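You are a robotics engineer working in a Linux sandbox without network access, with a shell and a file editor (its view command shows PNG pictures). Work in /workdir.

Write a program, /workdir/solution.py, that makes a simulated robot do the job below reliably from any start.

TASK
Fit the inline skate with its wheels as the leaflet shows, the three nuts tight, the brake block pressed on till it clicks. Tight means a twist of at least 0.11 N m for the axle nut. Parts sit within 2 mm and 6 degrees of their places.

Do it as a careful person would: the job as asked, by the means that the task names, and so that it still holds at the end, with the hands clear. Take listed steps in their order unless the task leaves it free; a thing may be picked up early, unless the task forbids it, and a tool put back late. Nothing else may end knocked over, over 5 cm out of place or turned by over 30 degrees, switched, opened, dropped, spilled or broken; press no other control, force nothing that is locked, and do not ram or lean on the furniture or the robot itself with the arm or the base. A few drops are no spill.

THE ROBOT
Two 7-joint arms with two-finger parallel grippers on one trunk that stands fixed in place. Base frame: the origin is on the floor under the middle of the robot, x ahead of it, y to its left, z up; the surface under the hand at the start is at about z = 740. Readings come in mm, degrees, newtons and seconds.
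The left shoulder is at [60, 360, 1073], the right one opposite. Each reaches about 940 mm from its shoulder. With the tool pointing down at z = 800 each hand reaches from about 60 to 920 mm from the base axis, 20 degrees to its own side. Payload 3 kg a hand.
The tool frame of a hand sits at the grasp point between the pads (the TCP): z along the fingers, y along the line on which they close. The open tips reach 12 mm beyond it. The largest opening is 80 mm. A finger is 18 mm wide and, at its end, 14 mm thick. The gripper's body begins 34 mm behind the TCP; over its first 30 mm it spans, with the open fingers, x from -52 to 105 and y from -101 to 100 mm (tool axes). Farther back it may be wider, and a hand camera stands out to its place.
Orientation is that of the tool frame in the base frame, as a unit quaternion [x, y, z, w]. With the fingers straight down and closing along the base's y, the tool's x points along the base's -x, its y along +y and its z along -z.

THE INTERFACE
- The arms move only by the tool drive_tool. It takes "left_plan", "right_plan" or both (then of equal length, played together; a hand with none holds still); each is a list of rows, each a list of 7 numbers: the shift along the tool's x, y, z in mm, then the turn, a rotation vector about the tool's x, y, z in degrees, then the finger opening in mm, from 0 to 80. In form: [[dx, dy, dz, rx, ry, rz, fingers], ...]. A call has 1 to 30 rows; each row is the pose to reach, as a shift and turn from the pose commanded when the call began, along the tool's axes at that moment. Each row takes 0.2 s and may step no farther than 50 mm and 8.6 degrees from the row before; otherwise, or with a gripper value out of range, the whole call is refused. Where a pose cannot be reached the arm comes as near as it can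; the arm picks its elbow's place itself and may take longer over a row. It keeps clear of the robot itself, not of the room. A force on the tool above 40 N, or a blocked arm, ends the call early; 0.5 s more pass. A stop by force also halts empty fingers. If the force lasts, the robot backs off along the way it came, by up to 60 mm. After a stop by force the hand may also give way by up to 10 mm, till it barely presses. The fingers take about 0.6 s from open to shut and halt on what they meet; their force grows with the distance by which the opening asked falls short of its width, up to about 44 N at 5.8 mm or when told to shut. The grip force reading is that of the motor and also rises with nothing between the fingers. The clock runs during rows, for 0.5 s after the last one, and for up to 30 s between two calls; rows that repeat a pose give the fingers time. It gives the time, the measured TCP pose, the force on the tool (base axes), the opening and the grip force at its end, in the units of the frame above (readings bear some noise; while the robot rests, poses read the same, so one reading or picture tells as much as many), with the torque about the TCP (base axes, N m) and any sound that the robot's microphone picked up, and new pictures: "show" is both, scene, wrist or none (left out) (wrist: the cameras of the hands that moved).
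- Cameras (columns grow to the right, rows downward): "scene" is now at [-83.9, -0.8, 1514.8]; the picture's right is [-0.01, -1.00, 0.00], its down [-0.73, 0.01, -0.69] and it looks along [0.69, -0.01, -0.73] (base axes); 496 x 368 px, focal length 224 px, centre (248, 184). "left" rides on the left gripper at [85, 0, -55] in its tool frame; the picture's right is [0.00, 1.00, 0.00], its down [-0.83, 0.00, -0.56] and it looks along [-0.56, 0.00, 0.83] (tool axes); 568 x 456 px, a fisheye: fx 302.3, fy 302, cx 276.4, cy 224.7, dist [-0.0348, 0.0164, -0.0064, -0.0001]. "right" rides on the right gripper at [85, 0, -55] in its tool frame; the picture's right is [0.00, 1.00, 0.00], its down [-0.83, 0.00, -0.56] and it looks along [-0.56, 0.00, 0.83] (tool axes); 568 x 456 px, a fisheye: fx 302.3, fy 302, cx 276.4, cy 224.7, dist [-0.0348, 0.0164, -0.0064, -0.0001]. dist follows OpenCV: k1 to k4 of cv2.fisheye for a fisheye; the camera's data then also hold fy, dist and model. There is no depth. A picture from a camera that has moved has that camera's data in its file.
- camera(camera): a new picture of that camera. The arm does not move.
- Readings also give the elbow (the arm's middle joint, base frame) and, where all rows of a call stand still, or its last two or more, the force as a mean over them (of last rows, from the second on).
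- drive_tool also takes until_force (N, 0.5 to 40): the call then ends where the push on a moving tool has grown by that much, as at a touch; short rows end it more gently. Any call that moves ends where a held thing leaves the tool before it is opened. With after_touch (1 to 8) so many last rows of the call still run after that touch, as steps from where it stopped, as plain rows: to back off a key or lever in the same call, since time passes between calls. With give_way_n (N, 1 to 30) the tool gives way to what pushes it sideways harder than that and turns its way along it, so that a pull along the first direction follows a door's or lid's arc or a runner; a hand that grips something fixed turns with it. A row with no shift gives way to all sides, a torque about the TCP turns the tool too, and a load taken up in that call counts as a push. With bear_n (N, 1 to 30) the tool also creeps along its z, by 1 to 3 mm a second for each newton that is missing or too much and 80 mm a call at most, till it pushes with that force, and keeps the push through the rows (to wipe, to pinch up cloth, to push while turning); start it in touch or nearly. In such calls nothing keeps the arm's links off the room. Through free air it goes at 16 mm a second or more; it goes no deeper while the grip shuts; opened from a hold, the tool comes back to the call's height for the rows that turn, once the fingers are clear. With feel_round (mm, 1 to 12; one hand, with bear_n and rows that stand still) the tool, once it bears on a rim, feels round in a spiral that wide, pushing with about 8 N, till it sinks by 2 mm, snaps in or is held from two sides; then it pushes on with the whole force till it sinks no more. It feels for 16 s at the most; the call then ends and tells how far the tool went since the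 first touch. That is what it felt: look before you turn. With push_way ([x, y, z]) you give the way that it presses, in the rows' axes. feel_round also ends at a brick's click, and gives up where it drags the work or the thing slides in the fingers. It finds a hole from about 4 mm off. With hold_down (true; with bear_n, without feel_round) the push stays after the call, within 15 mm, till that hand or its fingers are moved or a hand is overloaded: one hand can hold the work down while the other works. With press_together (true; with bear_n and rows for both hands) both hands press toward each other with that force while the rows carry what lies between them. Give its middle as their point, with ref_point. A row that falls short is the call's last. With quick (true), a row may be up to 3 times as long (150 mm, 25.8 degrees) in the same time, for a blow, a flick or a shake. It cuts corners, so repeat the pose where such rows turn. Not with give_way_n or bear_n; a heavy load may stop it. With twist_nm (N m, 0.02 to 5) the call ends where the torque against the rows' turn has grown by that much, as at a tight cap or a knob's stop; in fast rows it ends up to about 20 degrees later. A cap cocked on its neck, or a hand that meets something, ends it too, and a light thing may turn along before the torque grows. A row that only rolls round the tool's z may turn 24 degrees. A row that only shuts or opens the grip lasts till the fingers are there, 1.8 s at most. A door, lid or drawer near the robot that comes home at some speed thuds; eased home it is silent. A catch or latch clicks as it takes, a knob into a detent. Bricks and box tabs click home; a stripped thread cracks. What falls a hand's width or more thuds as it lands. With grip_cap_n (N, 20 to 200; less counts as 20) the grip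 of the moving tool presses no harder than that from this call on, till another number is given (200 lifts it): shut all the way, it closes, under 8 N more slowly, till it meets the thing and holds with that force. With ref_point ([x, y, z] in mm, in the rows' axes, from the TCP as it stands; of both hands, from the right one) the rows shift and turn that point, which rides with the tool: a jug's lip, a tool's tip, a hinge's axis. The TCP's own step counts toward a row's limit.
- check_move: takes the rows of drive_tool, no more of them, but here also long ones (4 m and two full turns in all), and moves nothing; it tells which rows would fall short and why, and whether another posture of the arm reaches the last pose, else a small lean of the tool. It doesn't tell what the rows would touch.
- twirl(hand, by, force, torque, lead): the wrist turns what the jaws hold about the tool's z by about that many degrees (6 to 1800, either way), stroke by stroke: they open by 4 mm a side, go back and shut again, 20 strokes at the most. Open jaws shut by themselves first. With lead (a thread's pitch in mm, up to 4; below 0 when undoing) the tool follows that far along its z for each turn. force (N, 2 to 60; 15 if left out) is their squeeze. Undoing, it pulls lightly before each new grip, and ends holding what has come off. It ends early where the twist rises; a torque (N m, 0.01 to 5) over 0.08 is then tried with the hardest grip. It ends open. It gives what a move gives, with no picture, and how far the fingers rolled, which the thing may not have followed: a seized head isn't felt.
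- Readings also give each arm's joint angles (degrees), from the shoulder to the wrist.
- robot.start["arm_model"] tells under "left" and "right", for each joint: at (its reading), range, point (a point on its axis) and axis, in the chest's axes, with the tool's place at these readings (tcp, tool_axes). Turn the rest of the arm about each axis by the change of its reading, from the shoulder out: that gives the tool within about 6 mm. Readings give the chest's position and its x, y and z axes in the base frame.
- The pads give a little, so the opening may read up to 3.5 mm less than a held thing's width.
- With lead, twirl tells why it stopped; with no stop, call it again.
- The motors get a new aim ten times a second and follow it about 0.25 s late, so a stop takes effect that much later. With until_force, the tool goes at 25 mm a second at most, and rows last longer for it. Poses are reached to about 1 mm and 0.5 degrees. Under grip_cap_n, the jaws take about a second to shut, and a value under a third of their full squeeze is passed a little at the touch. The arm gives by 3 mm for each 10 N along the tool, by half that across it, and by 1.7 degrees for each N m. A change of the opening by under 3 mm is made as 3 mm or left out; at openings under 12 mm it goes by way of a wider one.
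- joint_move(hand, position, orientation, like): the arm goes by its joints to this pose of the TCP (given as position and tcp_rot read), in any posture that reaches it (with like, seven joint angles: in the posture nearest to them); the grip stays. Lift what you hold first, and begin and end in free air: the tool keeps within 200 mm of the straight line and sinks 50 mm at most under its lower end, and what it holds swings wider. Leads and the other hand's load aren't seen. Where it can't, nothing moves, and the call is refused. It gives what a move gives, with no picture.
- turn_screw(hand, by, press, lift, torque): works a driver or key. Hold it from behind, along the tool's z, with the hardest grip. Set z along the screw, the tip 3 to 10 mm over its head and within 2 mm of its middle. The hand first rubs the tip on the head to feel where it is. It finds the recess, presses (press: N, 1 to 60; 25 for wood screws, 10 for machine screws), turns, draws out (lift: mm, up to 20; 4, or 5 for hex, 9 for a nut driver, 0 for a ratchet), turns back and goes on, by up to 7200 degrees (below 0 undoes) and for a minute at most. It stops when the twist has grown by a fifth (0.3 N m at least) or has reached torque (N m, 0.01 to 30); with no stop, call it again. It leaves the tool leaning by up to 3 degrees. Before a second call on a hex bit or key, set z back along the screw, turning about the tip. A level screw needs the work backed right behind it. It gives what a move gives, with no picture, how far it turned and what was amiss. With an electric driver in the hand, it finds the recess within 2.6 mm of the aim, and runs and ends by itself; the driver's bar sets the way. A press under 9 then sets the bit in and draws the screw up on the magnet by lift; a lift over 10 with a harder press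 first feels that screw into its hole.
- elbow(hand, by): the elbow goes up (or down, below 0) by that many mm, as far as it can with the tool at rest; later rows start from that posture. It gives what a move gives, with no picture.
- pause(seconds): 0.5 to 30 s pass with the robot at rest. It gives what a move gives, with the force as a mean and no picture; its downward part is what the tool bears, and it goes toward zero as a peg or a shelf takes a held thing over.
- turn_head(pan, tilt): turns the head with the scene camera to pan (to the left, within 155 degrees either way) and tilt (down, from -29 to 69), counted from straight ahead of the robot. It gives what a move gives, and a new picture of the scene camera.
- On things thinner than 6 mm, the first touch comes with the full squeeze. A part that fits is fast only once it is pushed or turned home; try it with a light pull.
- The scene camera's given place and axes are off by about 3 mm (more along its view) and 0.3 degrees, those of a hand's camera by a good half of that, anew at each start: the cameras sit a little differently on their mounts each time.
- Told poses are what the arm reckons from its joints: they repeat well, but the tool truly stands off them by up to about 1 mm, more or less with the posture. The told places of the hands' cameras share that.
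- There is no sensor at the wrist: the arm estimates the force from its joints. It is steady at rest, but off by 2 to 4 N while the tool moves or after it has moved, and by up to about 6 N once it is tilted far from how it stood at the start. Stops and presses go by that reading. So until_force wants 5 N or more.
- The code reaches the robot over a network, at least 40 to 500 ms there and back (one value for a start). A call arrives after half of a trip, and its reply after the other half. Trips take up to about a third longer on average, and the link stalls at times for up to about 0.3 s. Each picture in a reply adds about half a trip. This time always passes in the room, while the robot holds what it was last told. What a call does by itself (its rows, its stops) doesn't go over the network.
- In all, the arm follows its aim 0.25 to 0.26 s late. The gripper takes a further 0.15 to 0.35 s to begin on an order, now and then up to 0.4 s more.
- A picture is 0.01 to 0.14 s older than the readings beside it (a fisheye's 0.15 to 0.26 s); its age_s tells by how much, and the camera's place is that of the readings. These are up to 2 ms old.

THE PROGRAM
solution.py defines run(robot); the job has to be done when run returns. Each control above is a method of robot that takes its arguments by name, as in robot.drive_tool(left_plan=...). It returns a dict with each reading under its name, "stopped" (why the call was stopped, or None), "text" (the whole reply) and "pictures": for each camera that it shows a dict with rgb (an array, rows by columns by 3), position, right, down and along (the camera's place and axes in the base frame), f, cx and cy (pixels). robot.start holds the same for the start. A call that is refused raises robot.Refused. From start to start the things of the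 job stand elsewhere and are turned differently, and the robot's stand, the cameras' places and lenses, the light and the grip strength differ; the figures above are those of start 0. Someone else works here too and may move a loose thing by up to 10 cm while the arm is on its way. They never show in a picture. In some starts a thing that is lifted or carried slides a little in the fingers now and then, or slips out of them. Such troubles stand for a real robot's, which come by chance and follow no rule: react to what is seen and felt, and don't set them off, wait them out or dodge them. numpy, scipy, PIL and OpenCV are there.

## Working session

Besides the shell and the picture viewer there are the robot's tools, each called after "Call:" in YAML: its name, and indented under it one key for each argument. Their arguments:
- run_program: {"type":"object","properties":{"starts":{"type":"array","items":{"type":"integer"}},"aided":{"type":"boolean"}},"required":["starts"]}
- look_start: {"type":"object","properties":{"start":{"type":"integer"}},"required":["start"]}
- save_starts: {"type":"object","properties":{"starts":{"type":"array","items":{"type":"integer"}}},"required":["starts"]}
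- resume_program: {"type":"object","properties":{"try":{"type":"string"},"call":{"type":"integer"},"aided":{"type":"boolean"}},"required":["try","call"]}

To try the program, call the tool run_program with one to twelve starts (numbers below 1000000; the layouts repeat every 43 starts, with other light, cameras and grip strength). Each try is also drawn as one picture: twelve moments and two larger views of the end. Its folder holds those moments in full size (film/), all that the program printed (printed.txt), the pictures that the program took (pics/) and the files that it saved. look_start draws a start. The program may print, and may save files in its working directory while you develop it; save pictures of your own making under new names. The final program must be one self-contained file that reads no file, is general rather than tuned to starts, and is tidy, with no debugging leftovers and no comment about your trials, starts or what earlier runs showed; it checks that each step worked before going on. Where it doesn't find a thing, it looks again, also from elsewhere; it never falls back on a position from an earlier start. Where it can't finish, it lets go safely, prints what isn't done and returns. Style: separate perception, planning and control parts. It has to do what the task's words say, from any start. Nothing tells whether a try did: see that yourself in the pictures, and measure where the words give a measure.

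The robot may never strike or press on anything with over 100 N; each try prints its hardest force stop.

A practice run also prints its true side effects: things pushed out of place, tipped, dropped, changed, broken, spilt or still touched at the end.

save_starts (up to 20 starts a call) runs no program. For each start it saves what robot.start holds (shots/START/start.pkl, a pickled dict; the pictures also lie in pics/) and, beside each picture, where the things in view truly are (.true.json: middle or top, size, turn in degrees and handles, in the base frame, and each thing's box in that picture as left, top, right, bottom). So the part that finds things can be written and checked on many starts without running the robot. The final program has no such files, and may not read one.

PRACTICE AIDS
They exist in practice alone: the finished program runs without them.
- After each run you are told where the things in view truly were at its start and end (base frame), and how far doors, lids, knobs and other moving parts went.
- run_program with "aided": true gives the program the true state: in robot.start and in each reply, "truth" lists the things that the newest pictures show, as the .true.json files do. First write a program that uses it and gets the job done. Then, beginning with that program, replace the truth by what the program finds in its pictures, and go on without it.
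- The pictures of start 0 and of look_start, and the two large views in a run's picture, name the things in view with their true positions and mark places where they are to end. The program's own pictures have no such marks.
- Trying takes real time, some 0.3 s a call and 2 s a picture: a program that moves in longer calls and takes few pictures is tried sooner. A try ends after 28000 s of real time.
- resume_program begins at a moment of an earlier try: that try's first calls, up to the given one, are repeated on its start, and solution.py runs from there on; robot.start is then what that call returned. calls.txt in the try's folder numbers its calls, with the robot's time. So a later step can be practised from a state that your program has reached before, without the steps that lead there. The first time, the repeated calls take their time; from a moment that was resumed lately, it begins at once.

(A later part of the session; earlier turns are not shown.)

```bash
cd /workdir && cat src/f_plan.py
```

```text
# ---------------------------------------------------------------------------------------------
# Planning
# ---------------------------------------------------------------------------------------------

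EXACT_REACH, ROUGH_REACH = 12.0, 5.0    # reach to spare for fitting, and for merely moving parts
PARKING = vec(430.0, 480.0, 1000.0)
YAWS = np.arange(0, 180, 15)
PLATE_HOLDS = (0, 25, -25, 48, -48)     # where along its length the plate may be held
HASTY_ROOM = 5.0                        # a hand that passes anything more closely feels its way
ROOMY_GRASP, DRAG_COST = 32.0, 200.0    # a grasp of this cost leaves room; any grasp is better than a drag
PRESS_PITCHES, PRESS_YAWS = (0, 18, 32, -25, -38), range(-75, 166, 15)      # yaws count toward the other arm's side
PRESS_ROOMS = (1.0, -6.0)               # the obstacles are drawn large, so a hand may try where they leave no room
LANE = vec(42, -175, 50), vec(42, 200, 50)      # parts are carried along here, in front of the skate


def shoulder_of(side):
    return SHOULDER * vec(1, SIDES[side], 1)


def parking_of(side):
    return Pose(PARKING * vec(1, SIDES[side], 1), facing_down())


def wrist_yaw(side, yaw):
    """Of the two yaws at which the fingers close along one line, the one that suits an arm's wrist."""
    lowest = EASY_YAW[side] / 2 - 90
    return (yaw - lowest) % 180 + lowest


def reach_to_spare(side, tool):
    """How much farther an arm could stretch with its tool at this pose."""
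    wrist = tool.to_local(shoulder_of(side)) + WRIST_BACK * UP
    return ARM_LENGTH - np.hypot(wrist[2], np.hypot(wrist[0], wrist[1]) - WRIST_OFFSET)


def elbow_swing(side, tool, elbow):
    """By how many degrees an elbow has swung out from above the line between shoulder and wrist."""
    line = tool.to_world(-WRIST_BACK * UP) - shoulder_of(side)
    aside = np.cross(UP, line)
    above = np.cross(line, aside) / np.linalg.norm(line)
    return abs(np.degrees(np.arctan2(*np.array([aside, above]) @ (elbow - shoulder_of(side)))))


def finger_points(opening, sections=FINGER_SECTIONS):
    return np.array([(x, side * (opening / 2 + y), z) for z, half, span in sections
                     for x in (-half, 0.0, half) for y in span for side in (-1, 1)])


def body_points(kind):
    """Points on the rims of a part, in its own frame."""
    return np.vstack([circle(kind.width / 2, z, 12) + vec(y=y) for z in (-kind.height / 2, kind.height / 2)
                      for y in np.linspace(-kind.length / 2, kind.length / 2, 1 + int(kind.length / 20))])


@dataclass(frozen=True, eq=False)
class Load:
    """A part in a hand."""
    kind: Kind
    pose: Pose              # in the tool's frame
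    width: float            # what the opening reads on it


def hand_points(opening, load=None):
    if load is None:
        return np.vstack([HAND_BODY, finger_points(opening)])
    return np.vstack([HAND_BODY, finger_points(load.width), load.pose.to_world(body_points(load.kind))])


@dataclass(eq=False)
class Post:
    """An axle or the brake stud, with the steps that are done on it."""
    name: str
    tip: Pose
    bare: Shape
    done: list = field(default_factory=list)

    def shape(self):
        """What shows of it now."""
        shape = self.bare
        for step in self.done:
            shape = AXLE_OVER_PLATE if step is PLATE_STEP else shape + step.kind.shape.raised(step.seat)
        return shape

    def height_of(self, point):
        return point[2] - self.tip.position[2]

    def point_at(self, height):
        return self.tip.to_world(height * UP)

    def proud(self, step, tool_height):
        """How far above its seat a part stands, from the height of a tool whose fingertips rest on it."""
        return tool_height - TIP - step.kind.height / 2 - self.point_at(step.seat)[2]


class Site:
    """Where the kit is, what still lies about, and what a hand has to keep clear of."""

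    def __init__(self, kit):
        self.kit = kit
        self.things = [Thing(kind, kit.compose(Pose(place))) for kind, place in PEGGED + [(PLATE, PLATE_REST)]]
        self.axles = [Post(name, kit.compose(Pose(tip, SKATE_LEAN)), AXLE) for name, tip in AXLE_TIPS.items()]
        self.stud = Post('brake stud', kit.compose(Pose(STUD_TIP, SKATE_LEAN)), STUD)
        self.leaflet, self.leaflet_play = kit.compose(LEAFLET_STAND), LEAFLET_PLAY
        self.failed_grasps = []
        self.doubts = []        # places where a part seemed to lie, but could not be taken

    def of_kind(self, kind):
        return [thing for thing in self.things if thing.kind is kind]

    def doubt(self, thing):
        self.things.remove(thing)
        self.doubts.append(thing.pose.position)

    def without(self, thing):
        """The site as it will be once a thing has left its place."""
        site = copy(self)
        site.things = [other for other in self.things if other is not thing]
        return site

    def failures_near(self, tool):
        return sum(tool.is_near(failed, 8.0, 12.0) for failed in self.failed_grasps)

    def side_of(self, point):
        return 'left' if self.kit.to_local(point)[1] > 20 else 'right'

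    @staticmethod
    def inside(places, box, margin=0.0):
        x, y = places[..., 0], places[..., 1]
        return (box[0] - margin < x) & (x < box[1] + margin) & (box[2] - margin < y) & (y < box[3] + margin)

    def may_hold_parts(self, places):
        """Which places of the kit's frame are not taken by the skate, a known part or what stands about."""
        points = self.kit.to_world(places)
        taken = [self.inside(places, box) for box in SKATE + BASKET] + [self.from_leaflet(points) < 0]
        if self.doubts:
            taken.append(sum(np.linalg.norm((points - doubt)[..., :2], axis=-1) < 15 for doubt in self.doubts) > 1)
        for thing in self.things:
            x, y, _ = thing.pose.to_local(points).transpose(2, 0, 1)
            taken.append(np.hypot(x, np.maximum(np.abs(y) - thing.kind.length / 2, 0)) < thing.kind.width / 2 + 3)
        return ~np.any(taken, axis=0)

    def from_leaflet(self, points):
        """How far some points lie from the leaflet and the room behind it."""
        x, y, z = np.moveaxis(self.leaflet.to_local(points), -1, 0)
        return np.max([-x - LEAFLET_MARGIN, np.abs(y) - LEAFLET_WIDTH / 2 - self.leaflet_play,
                       z - LEAFLET_LENGTH - LEAFLET_MARGIN], axis=0)

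    def floor_under(self, places, margin=3.0):
        """The height of the table, or of the board grown by a margin, at places of the kit's frame."""
        return np.where(self.inside(places, BOARD, margin), 0.0, -BOARD_THICKNESS)

    def height_over_floor(self, points, margin=3.0):
        """How far the lowest of some points lies above the board or the table."""
        places = self.kit.to_local(points)
        return np.min(places[:, 2] - self.floor_under(places, margin))

    def obstacles(self, without=None, overhanging=True):
        """Columns in the kit's frame: middle x and y, half sizes, corner radius and height."""
        columns = [((x0 + x1) / 2, (y0 + y1) / 2, (x1 - x0) / 2, (y1 - y0) / 2, 0, height)
                   for x0, x1, y0, y1, height in SKATE + RAILS + BASKET]
        columns += [(x, y, 0, 0, 5, 14) for x, y in PEGS
                    if without is None or apart(self.kit.to_local(without.pose.position), (x, y)) > 4]
        posts = self.axles + [self.stud]
        columns += [(x, y, 0, 0, 9, z) for x, y, z in self.kit.to_local([post.tip.position for post in posts])]
        fitted = [Thing(step.kind, Pose(post.point_at(step.seat), self.kit.rotation)) for post in posts
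                  for step in post.done if overhanging and (step is not PLATE_STEP or post is self.axles[0])]
        for thing in self.things + fitted:
            if thing is not without:
                top = self.kit.to_local(thing.pose.to_world(body_points(thing.kind)))[:, 2].max()
                for y in np.linspace(-0.5, 0.5, 1 + int(thing.kind.length / 20)) * thing.kind.length:
                    x, y, _ = self.kit.to_local(thing.pose.to_world(vec(y=y)))
                    columns.append((x, y, 0, 0, thing.kind.width / 2, top))
        return np.array(columns, float)

    def clearance(self, points, obstacles):
        """The least distance from some points to the obstacles; below zero inside one."""
        places = self.kit.to_local(points)[:, None]
        beyond = np.abs(places[..., :2] - obstacles[:, :2]) - obstacles[:, 2:4]
        beside = np.linalg.norm(np.maximum(beyond, 0), axis=-1) + np.minimum(beyond.max(axis=-1), 0) - obstacles[:, 4]
        above = places[..., 2] - obstacles[:, 5]
        distances = np.where((beside > 0) & (above > 0), np.hypot(beside, above), np.maximum(beside, above))
        return min(distances.min(), self.from_leaflet(points).min())


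def plan_route(site, start, goal, points):
    """Waypoints that take the points of a hand to a goal over the top of everything in the way."""
    obstacles = site.obstacles()
    wanted = np.clip(site.clearance(goal.to_world(points), obstacles) - 1, 3.0, 12.0)
    routes = []
    for height in np.arange(min(start.position[2], goal.position[2]), site.kit.position[2] + 175, 12.0):
        first, last = (pose.raised_to(max(height, pose.position[2])) for pose in (start, goal))
        room = min(site.clearance(pose.to_world(points), obstacles) for pose in [first] + between(first, last, 12, 8))
        routes.append((min(room, wanted), -height, [first, last, goal]))
        if room >= wanted:
            break
    return max(routes, key=lambda route: route[:2])[2] if routes else [goal]


def plan_viewpoint(site, side, tool, points):
    """The pose nearest to a wanted one that an arm reaches with its hand clear."""
    obstacles = site.obstacles()
    inward = at_height(shoulder_of(side) - tool.position, 0.0)
    for _ in range(60):
        if reach_to_spare(side, tool) < ROUGH_REACH:
            tool = tool.shifted(4 * inward / np.linalg.norm(inward))
        elif site.clearance(tool.to_world(points), obstacles) < 8:
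            tool = tool.shifted(site.kit.rotation.apply(vec(-2, 0, 4)))
        else:
            break
    return tool


def plan_lane(site, side, start, goal, load):
    """Waypoints that take a load round the front of the skate rather than over the boot."""
    ends = np.clip(site.kit.to_local([start.position, goal.position]), *LANE)
    if apart(start.position, goal.position) < 90 or np.allclose(*ends):
        return []
    return [plan_viewpoint(site, side, Pose(place, goal.rotation), hand_points(0.0, load))
            for place in site.kit.to_world(ends)]


def plan_hover(site, tool, points, least, thing=None):
    """The pose, at least so far above another, down to which a hand can come without feeling its way."""
    obstacles, hand = site.obstacles(without=thing), tool.to_world(points)
    tight = [height for height in least + np.arange(0.0, 90.0, 4.0)
             if site.clearance(hand + height * UP, obstacles) < HASTY_ROOM]
    return tool.shifted(UP * max([least] + [height + 4 for height in tight]))


def squared_up(side, load, yaw):
    """The tool's rotation that holds a load level and, if it is long, turned to a yaw."""
    if not load.kind.length:
        return facing_down(yaw)
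    return min((turn('z', yaw + half_turn) * load.pose.rotation.inv() for half_turn in (0, 180)),
               key=lambda rotation: abs(heading_of(rotation) - EASY_YAW[side]))


def over_tip(side, load, tip, gap):
    """The tool's pose that holds a load with this gap over the tip of a post."""
    rotation = squared_up(side, load, tip.yaw)
    return Pose(tip.to_world((load.kind.height / 2 + gap) * UP) - rotation.apply(load.pose.position), rotation)


def plan_views(site, side, target, rotation, offsets, points):
    """Poses from which to look at a target. An offset's y counts toward the arm's own side."""
    heading = turn('z', heading_of(rotation))
    own_side = np.sign(heading.inv().apply(shoulder_of(side) - target)[1])
    for offset in offsets:
        yield plan_viewpoint(site, side, Pose(target + heading.apply(vec(1, own_side, 1) * offset), rotation), points)


def plan_free_spot(site):
    """A pose with the fingertips on the left half of the board, as far from everything as need be."""
    obstacles, points = site.obstacles(), hand_points(20.0)
    spots = [Pose(site.kit.to_world(vec(x, y, TIP)), facing_down(site.kit.yaw))
             for y in range(140, 410, 20) for x in range(-20, 120, 20)]
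    return max(spots, key=lambda spot: min(site.clearance(spot.to_world(points), obstacles), 14.0))


@dataclass(frozen=True, eq=False)
class Grasp:
    side: str
    tool: Pose
    opening: float
    cost: float
    exact: bool = False         # whether the part can go from this grasp straight onto the skate
    release: float = 0.0        # the pitch at which it comes nearest to standing upright
    from_floor: bool = False    # whether the part is so flat that the fingertips must touch down first
    drag: np.ndarray = None     # if the fingertips only rest on the part: the shift by which they slide it

    @property
    def viewing(self):
        """The rotation from which to look at the part: the grasp's own, unless that leans back."""
        heading = heading_of(self.tool.rotation)
        leans_back = turn('z', -heading).apply(self.tool.axis)[0] < -0.05
        return facing_down(heading) if leans_back else self.tool.rotation


def grasp_rotations(site, thing, side):
    """The ways for an arm to hold a thing: a rotation, whether it is exact, the release pitch and a cost."""
    tilt, axis = thing.pose.tilt, thing.pose.axis
    if thing.kind.length:
        for roll in (7.0 * SIDES[side], 0.0) if tilt < LEVEL else ():      # a roll lifts the hand over the boot
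            yield turn('z', wrist_yaw(side, thing.pose.yaw + 90)) * turn('x', roll) * facing_down(), True, 0.0, 0.0
        return
    yaws = wrist_yaw(side, YAWS + site.kit.yaw)
    if tilt < LEVEL:
        for yaw in yaws:
            for pitch in PITCHES:
                yield facing_down(yaw, pitch), pitch == 0, pitch, 0.03 * abs(yaw - site.kit.yaw) + 0.1 * abs(pitch)
        return
    if tilt < 170:
        yaws = wrist_yaw(side, np.degrees(np.arctan2(axis[1], axis[0])) + np.array([0, -8, 8]))
    for yaw in yaws:
        lean = np.degrees(np.arctan2(turn('z', -yaw).apply(axis)[0], axis[2]))
        for pitch in PITCHES:
            for swing in (lean, lean - 360 * np.sign(lean)):
                release = np.clip(pitch + swing, min(PITCHES), max(PITCHES))
                left_over = abs(pitch + swing - release)
                cost = 0.5 * left_over + 0.05 * abs(pitch) + 0.03 * abs(yaw - site.kit.yaw)
                yield facing_down(yaw, pitch), False, release, cost


def leading_edge(rotation):
    """The middle of the fingertips' lowest edge, in the tool's frame."""
    return vec(-FINGER_SECTIONS[0][1] * np.sign(rotation.apply(vec(1.0))[2].round(2)), 0, TIP)


def grasp_poses(thing, rotation):
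    """Where the tool may go to hold a thing: pairs of its pose and the point of the pads that has to reach down."""
    kind, middle = thing.kind, thing.pose.position
    if thing.pose.tilt > LEVEL:
        yield Pose(middle - rotation.apply(5 * UP), rotation), TIP * UP
    elif not kind.is_flat:
        yield Pose(middle - rotation.apply(kind.grip * UP), rotation), TIP * UP
    else:
        corner = leading_edge(rotation)
        for along in PLATE_HOLDS if kind.length else (0.0,):
            place = thing.pose.to_world(vec(0, along, kind.grip - TIP))
            yield Pose(place - rotation.apply(corner), rotation), corner


def plan_grasp(site, thing, fitter):
    """The best grasp on a thing that the arm on the fitter's side is to fit, or None."""
    kind, obstacles, grasps = thing.kind, site.obstacles(without=thing), []
    floor = min(0.0, site.height_over_floor(thing.pose.to_world(body_points(kind))))
    ways = [(side, *way) for side in SIDES for way in grasp_rotations(site, thing, side)]
    for side, rotation, exact, release, cost in ways:
        for (wanted, pad), opening in product(grasp_poses(thing, rotation), (kind.width + 14, kind.width + 8)):
            gap = site.height_over_floor(wanted.to_world(finger_points(opening, FINGER_SECTIONS[:1]))) - floor
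            tool = wanted.shifted(UP * max(0.0, 1.0 - gap))
            spare = reach_to_spare(side, tool)
            highest_pad = tool.to_world(pad)[2] + 0.5 * kind.width * abs(rotation.apply(vec(y=1))[2])
            if spare < ROUGH_REACH or highest_pad > thing.pose.position[2] + max(kind.height / 2 - 3, 0.5):
                continue
            room = min(site.clearance(tool.to_world(hand_points(opening)), obstacles),
                       site.height_over_floor(tool.to_world(HAND_BODY)))
            if room > -1.0:
                direct = exact and side == fitter and spare > EXACT_REACH
                price = (cost + 2.0 * max(0.0, 8 - room) + 10 * max(0.0, 2 - room) + 0.5 * (kind.width + 14 - opening)
                         + 0.5 * max(0.0, apart(tool.position, thing.pose.position) - 30)
                         + 20 * site.failures_near(tool)
                         + 20 / spare + (0 if direct else 25 + 5 * (side != site.side_of(tool.position))))
                grasps.append(Grasp(side, tool, opening, price, direct, release, gap < 1 and kind.is_flat))
    return min(grasps, key=lambda grasp: grasp.cost, default=None)


def plan_presses(site, thing, obstacles):
    """The ways to rest shut fingertips on a thing, the best first: a place along it, the room left, and a grasp."""
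    kind, points, presses = thing.kind, hand_points(0.0), []
    top = UP * (come_to_rest(site, kind, thing.pose).position[2] - site.kit.position[2])
    places = np.unique(np.linspace(-0.4, 0.4, 9) * kind.length)
    for along, aside, side, pitch, yaw in product(
            places, [vec(), *circle(0.3 * kind.width, 0, 4)], SIDES, PRESS_PITCHES, PRESS_YAWS):
        spot = thing.pose.to_world(vec(y=along)) + site.kit.rotation.apply(aside) + top
        rotation = facing_down(site.kit.yaw - SIDES[side] * yaw, pitch)
        tool = Pose(spot - rotation.apply(leading_edge(rotation)), rotation)
        if reach_to_spare(side, tool) > EXACT_REACH:
            room = site.clearance(tool.to_world(points), obstacles)
            cost = (4.0 * max(0.0, 6 - room) + 0.1 * abs(pitch) + 0.02 * abs(yaw) + 4 * aside.any()
                    + 3 * (side != site.side_of(spot)) + site.failures_near(tool) * 20)
            presses.append((along, room, Grasp(side, tool, kind.width + 14, cost)))
    return sorted(presses, key=lambda press: press[2].cost)


def plan_drag(site, thing, fitter):
    """A way to slide a thing that no hand can get round to where one can, or None."""
    kind, obstacles, on_floor = thing.kind, site.obstacles(thing), site.obstacles(thing, overhanging=False)
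    body, points = thing.pose.to_world(body_points(kind)), hand_points(0.0)
    tightest = np.clip(site.clearance(body, on_floor), -3.0, 0.0) - 2.5     # what is dragged swings past what it grazes
    angles = list(range(0, 360, 15)) + [along + off for along in (90, 270) for off in (-3, 3, -6, 6) if kind.length]
    presses = plan_presses(site, thing, obstacles)
    for least, distance, angle in product(PRESS_ROOMS, np.arange(20, 70 + 1.2 * kind.length, 20), angles):
        way = turn('z', site.kit.yaw + angle).apply(vec(1.0))
        shifts = np.arange(0, distance + 1, 10)[:, None] * way
        end = come_to_rest(site, kind, thing.pose.shifted(shifts[-1]))
        if (not site.inside(site.kit.to_local(end.position), BOARD, -6.0)
                or site.clearance(end.to_world(body_points(kind)), on_floor) < -1
                or any(site.clearance(body + shift, on_floor) < tightest for shift in shifts[1:])):
            continue
        ahead = 0.4 * kind.length * way @ thing.pose.rotation.apply(vec(y=1.0))
        press = next((press for along, room, press in presses if room > least and abs(along - ahead) < 9
                      and reach_to_spare(press.side, press.tool.shifted(shifts[-1])) > EXACT_REACH
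                      and all(site.clearance(press.tool.to_world(points) + shift, obstacles) > least
                              for shift in shifts[1:])), None)
        grasp = press and plan_grasp(site.without(thing), Thing(kind, end), fitter)
        if grasp and grasp.cost < ROOMY_GRASP:
            return replace(press, cost=DRAG_COST + distance, drag=shifts[-1])
    return None


def plan_taking(site, thing, fitter):
    return plan_grasp(site, thing, fitter) or plan_drag(site, thing, fitter)


def plan_set_down(site, side, start, load, pitch, fitter):
    """A pose that puts a load on a free place of the board where the fitter can take it, or None."""
    kind, obstacles, options = load.kind, site.obstacles(), []
    empty, loaded = hand_points(kind.width + 14), hand_points(0.0, load)
    if kind.length:
        rotations = [squared_up(side, load, site.kit.yaw)]
        again = facing_down(wrist_yaw(fitter, site.kit.yaw + 90))
    else:
        rotations = [facing_down(wrist_yaw(side, site.kit.yaw + yaw), pitch) for yaw in (0, -30, 30, -55, 55, 90)]
        again = facing_down(site.kit.yaw)
    margin = max(kind.width / 2 - 5, 20)
    places = [site.kit.compose(Pose(vec(x, y, kind.height / 2))) for x in np.arange(BOARD[0] + margin, 230, 20)
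              for y in np.arange(-390 + kind.length / 2, 400 - kind.length / 2, 20)]
    for place in sorted(places, key=lambda place: apart(place.position, start.position)):
        regrasp = Pose(place.position + UP * kind.grip, again)
        if reach_to_spare(fitter, regrasp) < EXACT_REACH + 18:
            continue
        room = min(site.clearance(regrasp.to_world(empty), obstacles),
                   site.clearance(place.to_world(body_points(kind)), obstacles) - (0 if kind.length else 8))
        for rotation in rotations if room > 3 else ():
            tool = Pose(place.position - rotation.apply(load.pose.position), rotation)
            tool = tool.shifted(-UP * site.height_over_floor(tool.to_world(loaded)))
            if reach_to_spare(side, tool) > EXACT_REACH:
                least = min(room, site.clearance(tool.to_world(empty), obstacles))
                options.append((least, tool))
                if least > 12:
                    return tool
    return max(options, key=lambda option: option[0], default=(0, None))[1]


def come_to_rest(site, kind, pose):
    """How a part will lie once it is let go on the board at this pose."""
    tilt = 90 * round(pose.tilt / 90)
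    way = np.degrees(np.arctan2(pose.axis[1], pose.axis[0])) if tilt == 90 else pose.yaw
    height = (kind.width if tilt == 90 else kind.height) / 2
    return Pose(at_height(pose.position, site.kit.position[2] + height), turn('z', way) * turn('y', tilt))


def choose_fitter(site, kind, post):
    """The arm that is to fit a part: the one on the parts' side, if it reaches the post."""
    over_post = Pose(post.point_at(10.0), facing_down(site.kit.yaw))
    near = [site.side_of(thing.pose.position) for thing in site.of_kind(kind)]
    return max(SIDES, key=lambda side: (min(reach_to_spare(side, over_post), EXACT_REACH), near.count(side)))
```

```bash
cd /workdir && cat src/g_control.py
```

```text
# ---------------------------------------------------------------------------------------------
# Control
# ---------------------------------------------------------------------------------------------

ROWS_PER_CALL = 30
LANDING_STEP = 13.0         # a way down ends in rows no longer than this
TOUCH_FORCE, DRAG_FORCE, PROD_FORCE = 5.0, 9.0, 30.0
GIVE_WAY_FORCE, RESTING_FORCE, BLOCKED_FORCE = 3.0, 4.0, 8.5
ARM_GIVE = 18.0             # how far the arm yields under the force of a prod
STROKE, BACK_OFF = 220.0, 100.0     # how far one grip turns a nut on, and how far it is eased to feel it seat again
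TWIRL_YAW = 50.0            # from here either wrist has room to turn clockwise
ELBOW_SWING = 22.0          # beyond this the shoulder soon runs out of travel


class Interrupted(Exception):
    """A move was stopped by something in the way, or the hand lost what it held."""


class Arm:
    """One arm. It keeps the pose that it was last told, from which all rows are counted."""

    def __init__(self, robot, side):
        self.robot, self.side = robot, side
        self.mount, self.load, self.clicked = CAMERA_MOUNT, None, False
        self.read(robot.start)
        self.aim, self.opening = self.tool, WIDEST

    def read(self, reply):
        self.tool = Pose(np.array(reply[f'{self.side}_position'], float),
                         Rotation.from_quat(reply[f'{self.side}_tcp_rot']))
        self.width = reply[f'{self.side}_grip_width']
        self.force = np.linalg.norm(reply[f'{self.side}_ft_force'])
        self.elbow = np.array(reply[f'{self.side}_elbow'], float)
        self.clicked |= any(sound in str(reply.get('heard')) for sound in ('click', 'snap'))

    @property
    def height(self):
        return self.tool.position[2]

    @property
    def load_pose(self):
        return self.tool.compose(self.load.pose)

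    def play(self, stages, **options):
        """Runs through pairs of a pose and an opening. Tells whether it ended on an awaited touch."""
        for first in range(0, len(stages), ROWS_PER_CALL):
            part = stages[first:first + ROWS_PER_CALL]
            steps = [(self.aim.relative(pose), opening) for pose, opening in part]
            rows = [[*step.position.tolist(), *step.rotation.as_rotvec(degrees=True).tolist(), float(opening)]
                    for step, opening in steps]
            reply = self.robot.drive_tool(**{f'{self.side}_plan': rows}, **options)
            self.read(reply)
            self.aim, self.opening = part[-1]
            stopped = reply['stopped'] or ''
            touched = 'until_force' in options and 'the force on the tool' in stopped
            if touched and 'passed its limit' not in stopped:
                self.aim = min((pose for pose, _ in part), key=lambda pose: abs(pose.position[2] - self.height))
                self.aim = self.aim.raised_to(self.height)
            elif stopped or 'bear_n' in options:
                self.aim = self.tool
            if self.load and ('left the tool' in stopped or self.width < self.load.width - 6):
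                lost, self.load = self.load, None
                raise Interrupted(f'the {lost.kind.name} slipped out of the {self.side} hand')
            if touched:
                return True
            if stopped:
                raise Interrupted(f'the {self.side} arm was stopped: {stopped}')
        return False

    def move(self, *waypoints, opening=None, step=45.0):
        """Goes through some poses and comes to rest at the last."""
        poses = [self.aim]
        for waypoint in waypoints:
            if not np.allclose(waypoint.position, poses[-1].position) or waypoint.rotation is not poses[-1].rotation:
                poses += between(poses[-1], waypoint, step, 8.0)
        if len(poses) > 1 and poses[-2].position[2] - poses[-1].position[2] > LANDING_STEP:
            poses[-1:] = between(poses[-2], poses[-1], LANDING_STEP, 8.0)
        opening = self.opening if opening is None else opening
        self.play([(pose, opening) for pose in poses[1:] + poses[-1:]])
        if np.linalg.norm(self.aim.position - self.tool.position) > 1.8:
            if self.force > BLOCKED_FORCE:
                raise Interrupted(f'the {self.side} hand met something in its way')
            self.aim = self.tool

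    def settle(self, goal, within=0.35):
        """Goes to a pose, then corrects its aim until the tool reads as standing there."""
        self.move(goal)
        for _ in range(4):
            if not self.tool.is_near(goal, 1.0 if self.force > BLOCKED_FORCE else 8.0, 5.0):
                raise Interrupted(f'the {self.side} arm does not get to its place')
            miss = goal.position - self.tool.position
            twist = (goal.rotation * self.tool.rotation.inv()).as_rotvec(degrees=True)
            if np.hypot(*miss[:2]) < within and abs(miss[2]) < 1.0 and np.all(np.abs(twist) < within * vec(2, 2, 1.2)):
                return
            aim = nudged(self.aim, 0.8 * np.concatenate([miss, twist]))
            aside = nudged(aim, np.array([2.0, 2.0, 0.0, 0.0, 0.0, 1.2]))     # small steps are swallowed
            self.play([(pose, self.opening) for pose in (aside, aim, aim)])

    def raise_elbow(self):
        """Brings the elbow back up if it has wandered out to the side."""
        if elbow_swing(self.side, self.tool, self.elbow) > ELBOW_SWING:
            self.read(self.robot.elbow(hand=self.side, by=300))
            self.aim = self.tool

    def rise(self, by, step=45.0):
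        """Goes straight up, until the tool reads as having got there."""
        height = self.height + by
        for _ in range(3):
            self.move(self.aim.raised_to(height), step=step)
            if self.height > height - 2:
                return

    def lower(self, slowly, then=0.0, axis=UP):
        """Goes down along an axis, first slowly and then faster, until it touches something."""
        halfway, end = self.aim.shifted(-slowly * axis), self.aim.shifted(-(slowly + then) * axis)
        poses = between(self.aim, halfway, 2.0, 8.0) if slowly > 0 else []
        poses += between(halfway, end, 5.0, 8.0) if then > 0 else []
        return self.play([(pose, self.opening) for pose in poses + [end]], until_force=TOUCH_FORCE)

    def feel(self, depth):
        """Goes down until two touches agree. Tells whether it then rests on something."""
        lowest, last = self.height - depth, np.inf
        for _ in range(6):
            if self.height < lowest + 1 or not self.lower(self.height - lowest):
                break
            if abs(self.height - last) < 0.7:
                return True
            last = self.height
            self.rise(4.0)
        return False

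    def prod(self, by, axis):
        """Pushes firmly down an axis, onto something that is expected to stop within so many mm."""
        stop, end = self.aim.shifted(-by * axis), self.aim.shifted(-(by + ARM_GIVE) * axis)
        poses = between(self.aim, stop, max(by / 10, 2.0), 8.0) + between(stop, end, 1.05, 8.0)
        self.play([(pose, self.opening) for pose in poses + [end]], until_force=PROD_FORCE)

    def bear(self, force, done):
        """Pushes down, giving way sideways, until done or until the tool sinks no more, then eases off."""
        for _ in range(6):
            before = self.height
            self.play([(self.aim, self.opening)] * 8, bear_n=force, give_way_n=GIVE_WAY_FORCE)
            if done() or before - self.height < 0.5:
                break
        self.play([(self.aim, self.opening)] * 5, bear_n=RESTING_FORCE, give_way_n=GIVE_WAY_FORCE)

    def set_fingers(self, opening):
        self.play([(self.aim, opening)] * 2)

    def release(self, gap=5.0):
        load, self.load = self.load, None
        self.set_fingers(load.kind.width + gap)

    def look(self):
        picture = self.robot.camera(camera=self.side)['pictures'][self.side]
        return View(picture, self.tool, self.width, self.mount)

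    def drag(self, shift):
        """Slides what lies under the fingertips along, bearing down on it."""
        poses = between(self.aim, self.aim.shifted(shift), 8.0, 8.0)
        self.play([(pose, self.opening) for pose in [self.aim] * 4 + poses + poses[-1:]],
                  bear_n=DRAG_FORCE, push_way=self.aim.rotation.inv().apply(-UP).tolist())

    def stroke(self, opening, by=STROKE):
        """Takes a new grip on a nut and turns it clockwise by one stroke, following its thread."""
        here = self.aim
        start = Pose(here.position, turn('z', EASY_YAW[self.side] + by / 2 - heading_of(here.rotation)) * here.rotation)
        end = Pose(here.position - UP * THREAD_PITCH * by / 360, turn('z', -by) * start.rotation)
        self.play([(pose, opening) for pose in [here] + between(here, start, 5.0, 22.0) + [start]]
                  + [(pose, 0.0) for pose in [start, start] + between(start, end, 5.0, 22.0)])

    def twirl(self, by):
        """Turns a nut on clockwise. Tells whether it reached the tightening torque."""
        reply = self.robot.twirl(hand=self.side, by=by, force=15, torque=TIGHTENING_TORQUE, lead=THREAD_PITCH)
        self.read(reply)
        self.aim, self.opening = self.tool, self.width
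        return 'torque asked for' in (reply['stopped'] or '')
```

```bash
cd /workdir && cat src/h_job.py
```

```text
# ---------------------------------------------------------------------------------------------
# The job
# ---------------------------------------------------------------------------------------------

KIT_LOOKOUTS = ((560, 220), (620, 80), (660, 300), (480, 380), (480, 20), (700, -100))
HEAD_POSES = ((0, 42), (-12, 36), (12, 48))
SURVEY = ((40, 260, 168, -20), (130, 345, 168, -20), (230, 255, 150, 0), (230, 365, 150, 0))
WIDER_SURVEY = ((50, 80, 168, -20), (20, 400, 168, -20), (150, 190, 175, -10), (150, 440, 175, -10))
PART_VIEWS = ((45, 45, 55), (0, 0, 36), (20, -50, 55), (65, 0, 65))     # from the top of the part
POST_VIEWS = ((20, 38, 45), (20, -38, 45), (50, 0, 50), (-5, 0, 45))    # from the tip of the post
HOPS = [vec()] + [radius * turn('z', way).apply(vec(1.0)) for radius, ways in (
    (1.0, (0, 180, 90, 270)), (1.9, (0, 180, 45, 225, 135, 315, 90, 270)), (2.9, (0, 180))) for way in ways]
SAFE_HEIGHT = TABLE_HEIGHT + 125
POISE = 5.0                 # how far over a part the fingertips wait
SEATED, JAMMED = 1.2, 3.0   # how proud a part may feel if it is home, and if pushing moves it no more
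MISSING = -3.2              # how far under its seat the fingertips get only where there is no part


class Unfinished(Exception):
    """The job cannot go on."""


class Job:
    def __init__(self, robot):
        self.robot = robot
        self.arms = {side: Arm(robot, side) for side in SIDES}
        self.site = None
        self.parked, self.unsure = set(), []
        self.to_fit = {kind: kind.count for kind in (BEARING, SPACER, WHEEL, PLATE, WASHER, NUT, BLOCK)}
        self.to_do = [(step, axle) for step in (LOWER_BEARING, SPACER_STEP, WHEEL_STEP, UPPER_BEARING)
                      for axle in AXLE_TIPS]
        self.to_do += [(PLATE_STEP, 'middle axle')]
        self.to_do += [(step, axle) for step in (WASHER_STEP, NUT_STEP) for axle in AXLE_TIPS]
        self.to_do += [(BLOCK_STEP, 'brake stud')]

    def work(self):
        try:
            self.set_up()
        except (Interrupted, Unfinished) as trouble:
            self.recover(trouble)
            self.set_up()
        posts = {post.name: post for post in self.site.axles + [self.site.stud]}
        while self.to_do:
            step, name = self.to_do[0]
            self.fit(step, posts[name])
            self.to_do.pop(0)

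    def wind_up(self):
        """Puts down what is still held, and takes both hands clear."""
        for arm in self.arms.values():
            try:
                if arm.load:
                    self.set_down(arm, 0.0, arm.side)
                self.park(arm)
            except (Interrupted, Unfinished, self.robot.Refused) as trouble:
                print(f'The {arm.side} hand could not withdraw: {trouble}')

    # Getting about

    def follow_route(self, arm, goal, opening=None):
        """Takes a hand to a pose; an empty one sets its opening once it has risen."""
        if self.site is None:
            arm.move(goal)
        else:
            points = hand_points(max(arm.opening, opening or 0.0), arm.load)
            first, *rest = plan_route(self.site, arm.aim, goal, points)
            if opening is not None and first.position[2] > arm.aim.position[2] + 1 and rest:
                arm.move(first)
            arm.move(first, *rest, opening=opening)

    def travel(self, arm, goal, opening=None):
        """Takes a hand to a pose, by way of its parking place if the arm's posture keeps it from there."""
        self.parked.discard(arm.side)
        for waypoint in plan_lane(self.site, arm.side, arm.aim, goal, arm.load) if arm.load else ():
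            self.follow_route(arm, waypoint)
            arm.raise_elbow()
        self.follow_route(arm, goal, opening)
        if not arm.tool.is_near(goal, 15.0, 8.0):
            self.follow_route(arm, parking_of(arm.side))
            arm.raise_elbow()
            self.follow_route(arm, goal, opening)

    def park(self, arm):
        if arm.side not in self.parked:
            self.follow_route(arm, parking_of(arm.side), WIDEST)
            arm.raise_elbow()
            self.parked.add(arm.side)

    def use(self, side):
        """The arm of a side, once the other one is out of its way."""
        for other in self.arms.values():
            if other.side != side:
                self.park(other)
        return self.arms[side]

    def view_from(self, arm, tool, opening=None):
        self.travel(arm, tool, opening)
        arm.raise_elbow()
        return arm.look()

    def view_from_about(self, arm, tool):
        """A view with the fingers wide open, from as near to a pose as the hand may go."""
        return self.view_from(arm, plan_viewpoint(self.site, arm.side, tool, hand_points(WIDEST)), WIDEST)

    # Finding the kit and its parts

    def set_up(self):
        left = self.use('left')
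        self.site = Site(self.look_for_kit(left))
        board = self.feel_surface(left, plan_free_spot(self.site))
        rings = [place for kind, place in PEGGED if kind is BEARING]
        self.site = Site(self.calibrate_arm(left, BEARING.shape, rings, self.site.kit.raised_to(board)))
        right = self.use('right')
        self.look_for_leaflet()
        self.calibrate_on_plate(right)
        self.survey(right, [self.survey_pose('right', spot) for spot in SURVEY], (WHEEL, NUT, BLOCK))
        for kind in (WHEEL, NUT, BLOCK):
            self.search(kind, right)

    def look_for_kit(self, arm):
        for x, y in KIT_LOOKOUTS:
            kit = find_kit(self.view_from(arm, Pose(vec(x, y, TABLE_HEIGHT + 210), facing_down(0, -25))))
            if kit:
                return kit
        raise Unfinished('the board with the bearings is nowhere to be seen')

    def look_for_leaflet(self):
        """Narrows the room that is left for the leaflet down to where it stands."""
        for pan, tilt in HEAD_POSES:
            picture = self.robot.turn_head(pan=pan, tilt=tilt)['pictures']['scene']
            leaflet = find_leaflet(HeadView(picture), self.site.kit)
            if leaflet:
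                self.site.leaflet, self.site.leaflet_play = leaflet, 10.0
                return

    def feel_surface(self, arm, spot):
        """The height of a surface, as an arm feels it near a pose that should put its fingertips on it."""
        self.travel(arm, spot.shifted(20 * UP), 20.0)
        touched = arm.feel(34.0)
        height = arm.height - TIP
        arm.rise(30.0)
        if not touched:
            raise Unfinished('a surface is not where it was seen')
        return height

    def calibrate_on_plate(self, arm):
        """Finds how an arm's camera sits, from the holes of the plate."""
        site, plate = self.site, None
        for _ in range(3):
            for thing in site.of_kind(PLATE):
                plate = self.examine(arm, thing, facing_down(site.kit.yaw), WIDEST, 8.0)
            if plate:
                break
            self.search(PLATE, arm, site.kit.position)
            self.use(arm.side)
        else:
            raise Unfinished('the plate is nowhere to be seen')
        on_top = Pose(plate.pose.to_world(UP * (TIP + PLATE.height / 2)), facing_down(site.kit.yaw))
        top = self.feel_surface(arm, on_top)
        pose = self.calibrate_arm(arm, Shape(((HOLE_RADIUS, 0),)), HOLES, plate.pose.raised_to(top - PLATE.height / 2))
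        site.things[site.things.index(plate)] = Thing(PLATE, pose)

    def calibrate_arm(self, arm, shape, marks, frame):
        """Finds how an arm's camera sits, from a pattern at a known height. Returns the pattern's frame."""
        middle, views = at_height(frame.to_world(np.mean(marks, axis=0)), self.site.kit.position[2]), []
        for yaws, height in (((-55, 0, 55, 110), 72), ((80, 25, -30), 95)):
            for yaw in self.site.kit.yaw - SIDES[arm.side] * np.array(yaws):
                tool = Pose(middle + turn('z', yaw).apply(vec(25, 0, height)), facing_down(yaw))
                views.append(self.view_from_about(arm, tool))
            result = calibrate(views, shape, marks, frame)
            if result:
                arm.mount = result[0]
                return result[1]
        raise Unfinished(f'the {arm.side} camera could not be calibrated')

    def survey_pose(self, side, spot):
        x, y, z, pitch = spot
        return Pose(self.site.kit.to_world(vec(x, SIDES[side] * y, z)), facing_down(self.site.kit.yaw, pitch))

    def survey(self, arm, tools, kinds):
        """Looks from some poses, and notes the parts of these kinds that are not known yet."""
        site = self.site
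        views = [self.view_from_about(arm, tool) for tool in tools]
        for kind in kinds:
            site.things += detect(views, kind, site, self.to_fit[kind] - len(site.of_kind(kind)))

    def search(self, kind, arm, near=None):
        """Looks for missing parts: first near a place, then over both halves of the board."""
        rounds = []
        if near is not None:
            kit = self.site.kit
            tools = [Pose(at_height(near, kit.position[2]) + kit.rotation.apply(offset), facing_down(kit.yaw, -15))
                     for offset in ((-10, 0, 150), (50, 55, 150), (50, -55, 150))]
            rounds.append((max(SIDES, key=lambda side: (
                min(0.0, *(reach_to_spare(side, tool) for tool in tools)), side == arm.side)), tools))
        for side in sorted(SIDES, key=lambda side: side != arm.side):
            rounds += [(side, [self.survey_pose(side, spot) for spot in spots]) for spots in (SURVEY, WIDER_SURVEY)]
        for side, tools in rounds:
            if len(self.site.of_kind(kind)) >= self.to_fit[kind]:
                return
            self.survey(self.use(side), tools, (kind,))

    def examine(self, arm, thing, rotation, opening, rise=2.5):
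        """Looks closely at a thing, and corrects what is known of it. Returns it, or None if it is gone."""
        site, kind, views = self.site, thing.kind, []
        top = thing.pose.position + UP * kind.height / 2
        for tool in plan_views(site, arm.side, top, rotation, PART_VIEWS, hand_points(opening)):
            views.append(self.view_from(arm, tool, opening))
            if len(views) >= 2:
                fit = recognise(views[-3:], kind, thing.pose, 8.0, rise)
                if fit.support > CLEAR_SUPPORT or fit.support < 0.25:
                    break
        if fit.support < FAINT_SUPPORT:
            site.doubt(thing)
            return None
        low = thing.pose.position[2] - fit.pose.position[2]
        if max(fit.pose.tilt, thing.pose.tilt) < LEVEL and abs(low) < 3:    # what it rests on tells its height, too
            fit = refine(views[-3:], kind.shape, fit.pose.shifted(low / 2 * UP), (2, 2, 0, 0, 0, 0))
        site.things.remove(thing)
        site.things.append(Thing(kind, fit.pose))
        return site.things[-1]

    # Handling parts

    def fetch(self, kind, fitter):
        """Gets a part upright into the fitter's hand, by way of the board where need be."""
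        site, chosen = self.site, None
        site.doubts.clear()
        for _ in range(20):
            if not site.of_kind(kind):
                self.search(kind, self.arms[fitter])
            if not site.of_kind(kind):
                raise Unfinished(f'no {kind.name} is to be found within reach')
            options = [(plan_taking(site, thing, fitter), thing) for thing in site.of_kind(kind)]
            grasp, thing = min((option for option in options if option[0]),
                               key=lambda option: (option[1] is not chosen, option[0].cost), default=options[0])
            if grasp is None:
                site.doubt(thing)
                self.search(kind, self.arms[fitter], thing.pose.position)
                continue
            arm = self.use(grasp.side)
            try:
                chosen = self.examine(arm, thing, grasp.viewing, grasp.opening)
                if chosen is None:
                    self.search(kind, arm, thing.pose.position)
                    continue
                grasp = plan_taking(site, chosen, fitter)
                if grasp is None or grasp.side != arm.side:
                    continue
                if grasp.drag is not None:
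                    self.slide(arm, chosen, grasp)
                elif self.pick(arm, chosen, grasp):
                    if grasp.exact:
                        return
                    chosen = self.set_down(arm, grasp.release, fitter)
            except Interrupted as trouble:
                self.recover(trouble, fitter)
                self.search(kind, arm, arm.tool.position)
        raise Unfinished(f'no {kind.name} could be picked up')

    def pick(self, arm, thing, grasp):
        """Takes a thing up. Tells whether the hand holds it."""
        kind = thing.kind
        top = thing.pose.to_world(body_points(kind))[:, 2].max()
        over_top = top + 8 - grasp.tool.to_world(finger_points(grasp.opening))[:, 2].min()
        hover = plan_hover(self.site, grasp.tool, hand_points(grasp.opening), over_top, thing)
        approach = hover.position[2] - grasp.tool.position[2]
        self.site.failed_grasps.append(grasp.tool)
        self.travel(arm, hover, grasp.opening)
        arm.settle(hover)
        arm.lower(approach + (3.0 if grasp.from_floor else 0.0))
        if arm.height < grasp.tool.position[2] + 2.5:
            arm.set_fingers(0.0)
            if 0.78 * kind.width < arm.width < kind.width + 2:
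                self.site.failed_grasps.pop()
                self.site.things.remove(thing)
                held = arm.tool.relative(thing.pose)
                held = held if kind.length else Pose(held.position * vec(1, 0, 1), held.rotation)
                arm.load = Load(kind, held, arm.width)
                arm.move(*(arm.aim.shifted(height * UP) for height in (6, 12, 20, 40)))
                self.check_load(arm, [arm.look()])
                return True
            arm.set_fingers(grasp.opening)
        arm.rise(approach + 15)
        return False

    def slide(self, arm, thing, grasp):
        """Slides a thing out of a tight spot under the fingertips, and looks where it has got to."""
        hover = plan_hover(self.site, grasp.tool, hand_points(0.0), 15.0, thing)
        self.travel(arm, hover, 0.0)
        arm.settle(hover, 0.7)
        if arm.lower(arm.height - grasp.tool.position[2] + 5) and arm.height < grasp.tool.position[2] + 6:
            self.site.things.remove(thing)
            arm.drag(grasp.drag)
        else:
            self.site.failed_grasps.append(grasp.tool)
            self.site.doubt(thing)
        arm.rise(30.0)
        self.search(thing.kind, arm, thing.pose.position + grasp.drag)

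    @staticmethod
    def check_load(arm, views):
        """Corrects what is known of how the part sits in the hand."""
        load = arm.load
        fit = locate_load([view.carried_to(arm.tool) for view in views], load.kind, arm.tool, load.pose)
        if fit.support > FAINT_SUPPORT:
            arm.load = Load(load.kind, arm.tool.relative(fit.pose), arm.width)

    def set_down(self, arm, pitch, fitter):
        """Puts the held part on a free place of the board. Returns it as a thing that lies there."""
        kind = arm.load.kind
        tool = plan_set_down(self.site, arm.side, arm.tool, arm.load, pitch, fitter)
        if tool is None:
            raise Unfinished(f'there is no room to put the {kind.name} down')
        self.travel(arm, plan_hover(self.site, tool, hand_points(0.0, arm.load), 8.0))
        arm.lower(arm.height - tool.position[2] + 6)
        pose = arm.load_pose
        arm.release(8.0)
        arm.rise(kind.height + 20)
        self.site.things.append(Thing(kind, come_to_rest(self.site, kind, pose)))
        return self.site.things[-1]

    def recover(self, trouble, fitter=None):
        """Gets the hands clear and empty after something went wrong."""
        print(f'Trying again, as {trouble}')
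        for arm in self.arms.values():
            if arm.height < SAFE_HEIGHT:
                if arm.load is None and arm.opening < arm.width - 2:
                    arm.set_fingers(min(arm.width + 8, WIDEST))
                arm.rise(SAFE_HEIGHT - arm.height)
            if arm.load:
                self.set_down(arm, 0.0, fitter)

    # Fitting parts

    def fit(self, step, post):
        """Does one step of the leaflet on one post, and checks it."""
        fitter = choose_fitter(self.site, step.kind, post)
        arm, height = self.arms[fitter], None
        for _ in range(6):
            try:
                if height is None:
                    if step is not PLATE_STEP:
                        self.sight_post(self.use(fitter), post)
                    self.fetch(step.kind, fitter)
                    height = self.thread(arm, step, post)
                if height is None:
                    self.set_down(arm, 0.0, fitter)
                    continue
                if step is NUT_STEP:
                    self.screw_down(arm, post, height)
                elif step.tight or height - step.seat > SEATED:
                    self.push_home(arm, step, post, height)
                break
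            except Interrupted as trouble:
                let_go_at = None if arm.load else arm.tool.position
                self.recover(trouble, fitter)
                height = None if let_go_at is None else self.find_on_post(self.use(fitter), step, post)
                if height is None:
                    self.search(step.kind, arm, let_go_at)
        else:
            raise Unfinished(f'the {step.name} does not go onto the {post.name}')
        self.to_fit[step.kind] -= 1
        for each in self.site.axles if step is PLATE_STEP else [post]:
            each.done.append(step)

    def sight_post(self, arm, post):
        """Measures where a post stands now. Returns the views."""
        views, points, rotation = [], hand_points(arm.opening, arm.load), facing_down(self.site.kit.yaw)
        tools = list(plan_views(self.site, arm.side, post.tip.position, rotation, POST_VIEWS, points))
        tools[:2] = sorted(tools[:2], key=lambda tool: apart(tool.position, arm.tool.position))
        for tool in tools:
            views.append(self.view_from(arm, tool))
            if len(views) >= 2 and measure_post(views, post, 4.0 * (len(views) - 1)) > 0.42:
                return views
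        if measure_post(views, post, 25.0) > 0.3:
            return views
        raise Unfinished(f'the {post.name} is not to be seen')

    def sight_axles(self, arm):
        """Measures all three axles from beside them, with the plate in the hand. Returns the pose of their row."""
        site, points = self.site, hand_points(0.0, arm.load)
        middle, toe, heel = site.axles
        rotation = squared_up(arm.side, arm.load, site.kit.yaw)
        views = [self.view_from(arm, plan_viewpoint(site, arm.side, Pose(
            middle.tip.position + site.kit.rotation.apply(vec(-45, -SIDES[arm.side] * y, 45)), rotation), points))
            for y in (-5, 50, 105)]
        for axle in site.axles:
            near = sorted(views, key=lambda view: apart(view.camera.position, axle.tip.position))
            if measure_post(near[:2], axle, 4.0) < 0.3 and measure_post(views, axle, 25.0) < 0.3:
                raise Interrupted(f'the {axle.name} is not to be seen')
        row = heel.tip.position - toe.tip.position
        return Pose(np.mean([axle.tip.position for axle in site.axles], axis=0),
                    turn('z', np.degrees(np.arctan2(-row[0], row[1]))) * SKATE_LEAN)

    def thread(self, arm, step, post):
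        """Puts the held part over a post and lets go. Returns its height there, or None if it is still held."""
        arm.clicked = False
        for hops in (HOPS[:1], HOPS):
            if hops is HOPS and step is not PLATE_STEP:
                self.check_load(arm, self.sight_post(arm, post))
            tip = self.sight_axles(arm) if step is PLATE_STEP else post.tip.compose(Pose(vec(), turn('z', step.yaw)))
            self.travel(arm, over_tip(arm.side, arm.load, tip, 15.0 + 0.07 * step.kind.length))
            if step is PLATE_STEP or abs(arm.width - arm.load.width) > 0.35:
                self.check_load(arm, [arm.look()])
            for hop in hops:
                if self.try_on(arm, step, tip.shifted(hop)):
                    height = post.height_of(arm.load_pose.position)
                    arm.release()
                    return height
        return None

    @staticmethod
    def try_on(arm, step, tip):
        """Lowers the held part over a tip. Tells whether it went on; if not, it is lifted clear again."""
        half = step.kind.height / 2

        def sunk():
            return tip.position[2] - arm.load_pose.position[2] + half

        arm.settle(over_tip(arm.side, arm.load, tip, 3.0))
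        arm.lower(12.0, max(half - step.seat - 7.0, 0.0), tip.axis)
        if step.press and (sunk() > 1.5 or step is BLOCK_STEP) and sunk() < half - step.seat - 0.7:
            arm.bear(step.press, lambda: sunk() > half - step.seat - 0.7)
        if sunk() >= step.caught:
            return True
        arm.rise(sunk() + 3, step=4.0)
        return False

    def find_on_post(self, arm, step, post):
        """The height at which a part that was let fall sits on its post, or None if it does not."""
        views = [self.view_from(arm, tool, 40.0) for tool in plan_views(
            self.site, arm.side, post.tip.position, facing_down(self.site.kit.yaw), POST_VIEWS[:3], hand_points(40.0))]
        highest = step.kind.height / 2 - 1
        guess = Pose(post.point_at((step.seat + highest) / 2), post.tip.rotation)
        fit = locate(views, step.kind.shape, guess, 1.5, (highest - step.seat) / 2, 3.0)
        return post.height_of(fit.pose.position) if fit.support > 0.45 else None

    def poise(self, arm, step, post, height, opening):
        """Brings the fingertips just over a part that sits at about this height on its post."""
        above = Pose(post.point_at(height + step.kind.height / 2 + TIP + POISE), facing_down(self.site.kit.yaw))
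        clear = above.position[2]
        if apart(arm.tool.position, above.position) > 3:
            clear = max(clear, post.tip.position[2] + TIP + 2 * POISE)
        if arm.height < clear - 1:
            arm.rise(clear - arm.height)
        arm.move(above.raised_to(arm.aim.position[2]), above, opening=opening)
        arm.settle(above, 0.7)
        if arm.width > opening + 4:
            raise Interrupted(f'the fingers closed on the {step.name} instead of above it')

    def push_home(self, arm, step, post, height):
        """Pushes a part down onto its seat with the fingertips."""
        for attempt in range(4):
            self.poise(arm, step, post, height, step.prod)
            arm.prod(POISE + max(height - step.seat, 0.0), post.tip.axis)
            proud = post.proud(step, arm.height)
            sank, height = height - step.seat - proud, step.seat + proud
            arm.rise(POISE)
            if proud < MISSING and not arm.clicked:
                raise Interrupted(f'the {step.name} is not to be felt on the {post.name}')
            if arm.clicked if step is BLOCK_STEP else proud < (JAMMED if attempt and sank < 0.4 else SEATED):
                return
        if proud > JAMMED:
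            raise Unfinished(f'the {step.name} on the {post.name} stands {proud:.1f} mm proud')

    def screw_down(self, arm, post, height):
        """Turns a nut down its thread until it is tight."""
        opening = NUT.width + 7
        around = Pose(post.point_at(height) + NUT.grip * UP, facing_down(self.site.kit.yaw))
        arm.move(around.raised_to(arm.aim.position[2]), opening=opening)
        arm.settle(around)
        free_turns = min((height - NUT_STEP.seat + 0.5) / THREAD_PITCH, THREAD_TURNS)
        for _ in range(int(free_turns * 360 / STROKE)):
            arm.stroke(opening)
            if arm.width < NUT.width - 4:
                raise Interrupted(f'the nut is no longer on the {post.name}')
        for _ in range(6):
            arm.set_fingers(opening)
            arm.settle(Pose(at_height(around.position, arm.height), facing_down(TWIRL_YAW)))
            if arm.twirl(360):
                break
            arm.stroke(opening, -BACK_OFF)      # a nut that is seated already shows no rise in twist
        else:
            arm.stroke(opening)
            arm.set_fingers(opening)
            self.unsure.append(f'the nut on the {post.name} is turned down, but its twist could not be measured')
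        self.poise(arm, NUT_STEP, post, NUT_STEP.seat + 2, 0.0)
        arm.feel(POISE + 6)
        proud = post.proud(NUT_STEP, arm.height)
        arm.rise(10.0)
        if proud > JAMMED:
            raise Unfinished(f'the nut on the {post.name} has jammed {proud:.1f} mm above its seat')


def run(robot):
    job = Job(robot)
    try:
        job.work()
    except (Unfinished, Interrupted, robot.Refused) as trouble:
        print(f'Stopped, as {trouble}.')
    job.wind_up()
    if job.to_do:
        print('Not done: ' + ', '.join(f'{step.name} on the {post}' for step, post in job.to_do) + '.')
    else:
        print('The skate is fitted.')
    for doubt in job.unsure:
        print(f'Not sure: {doubt}.')
```

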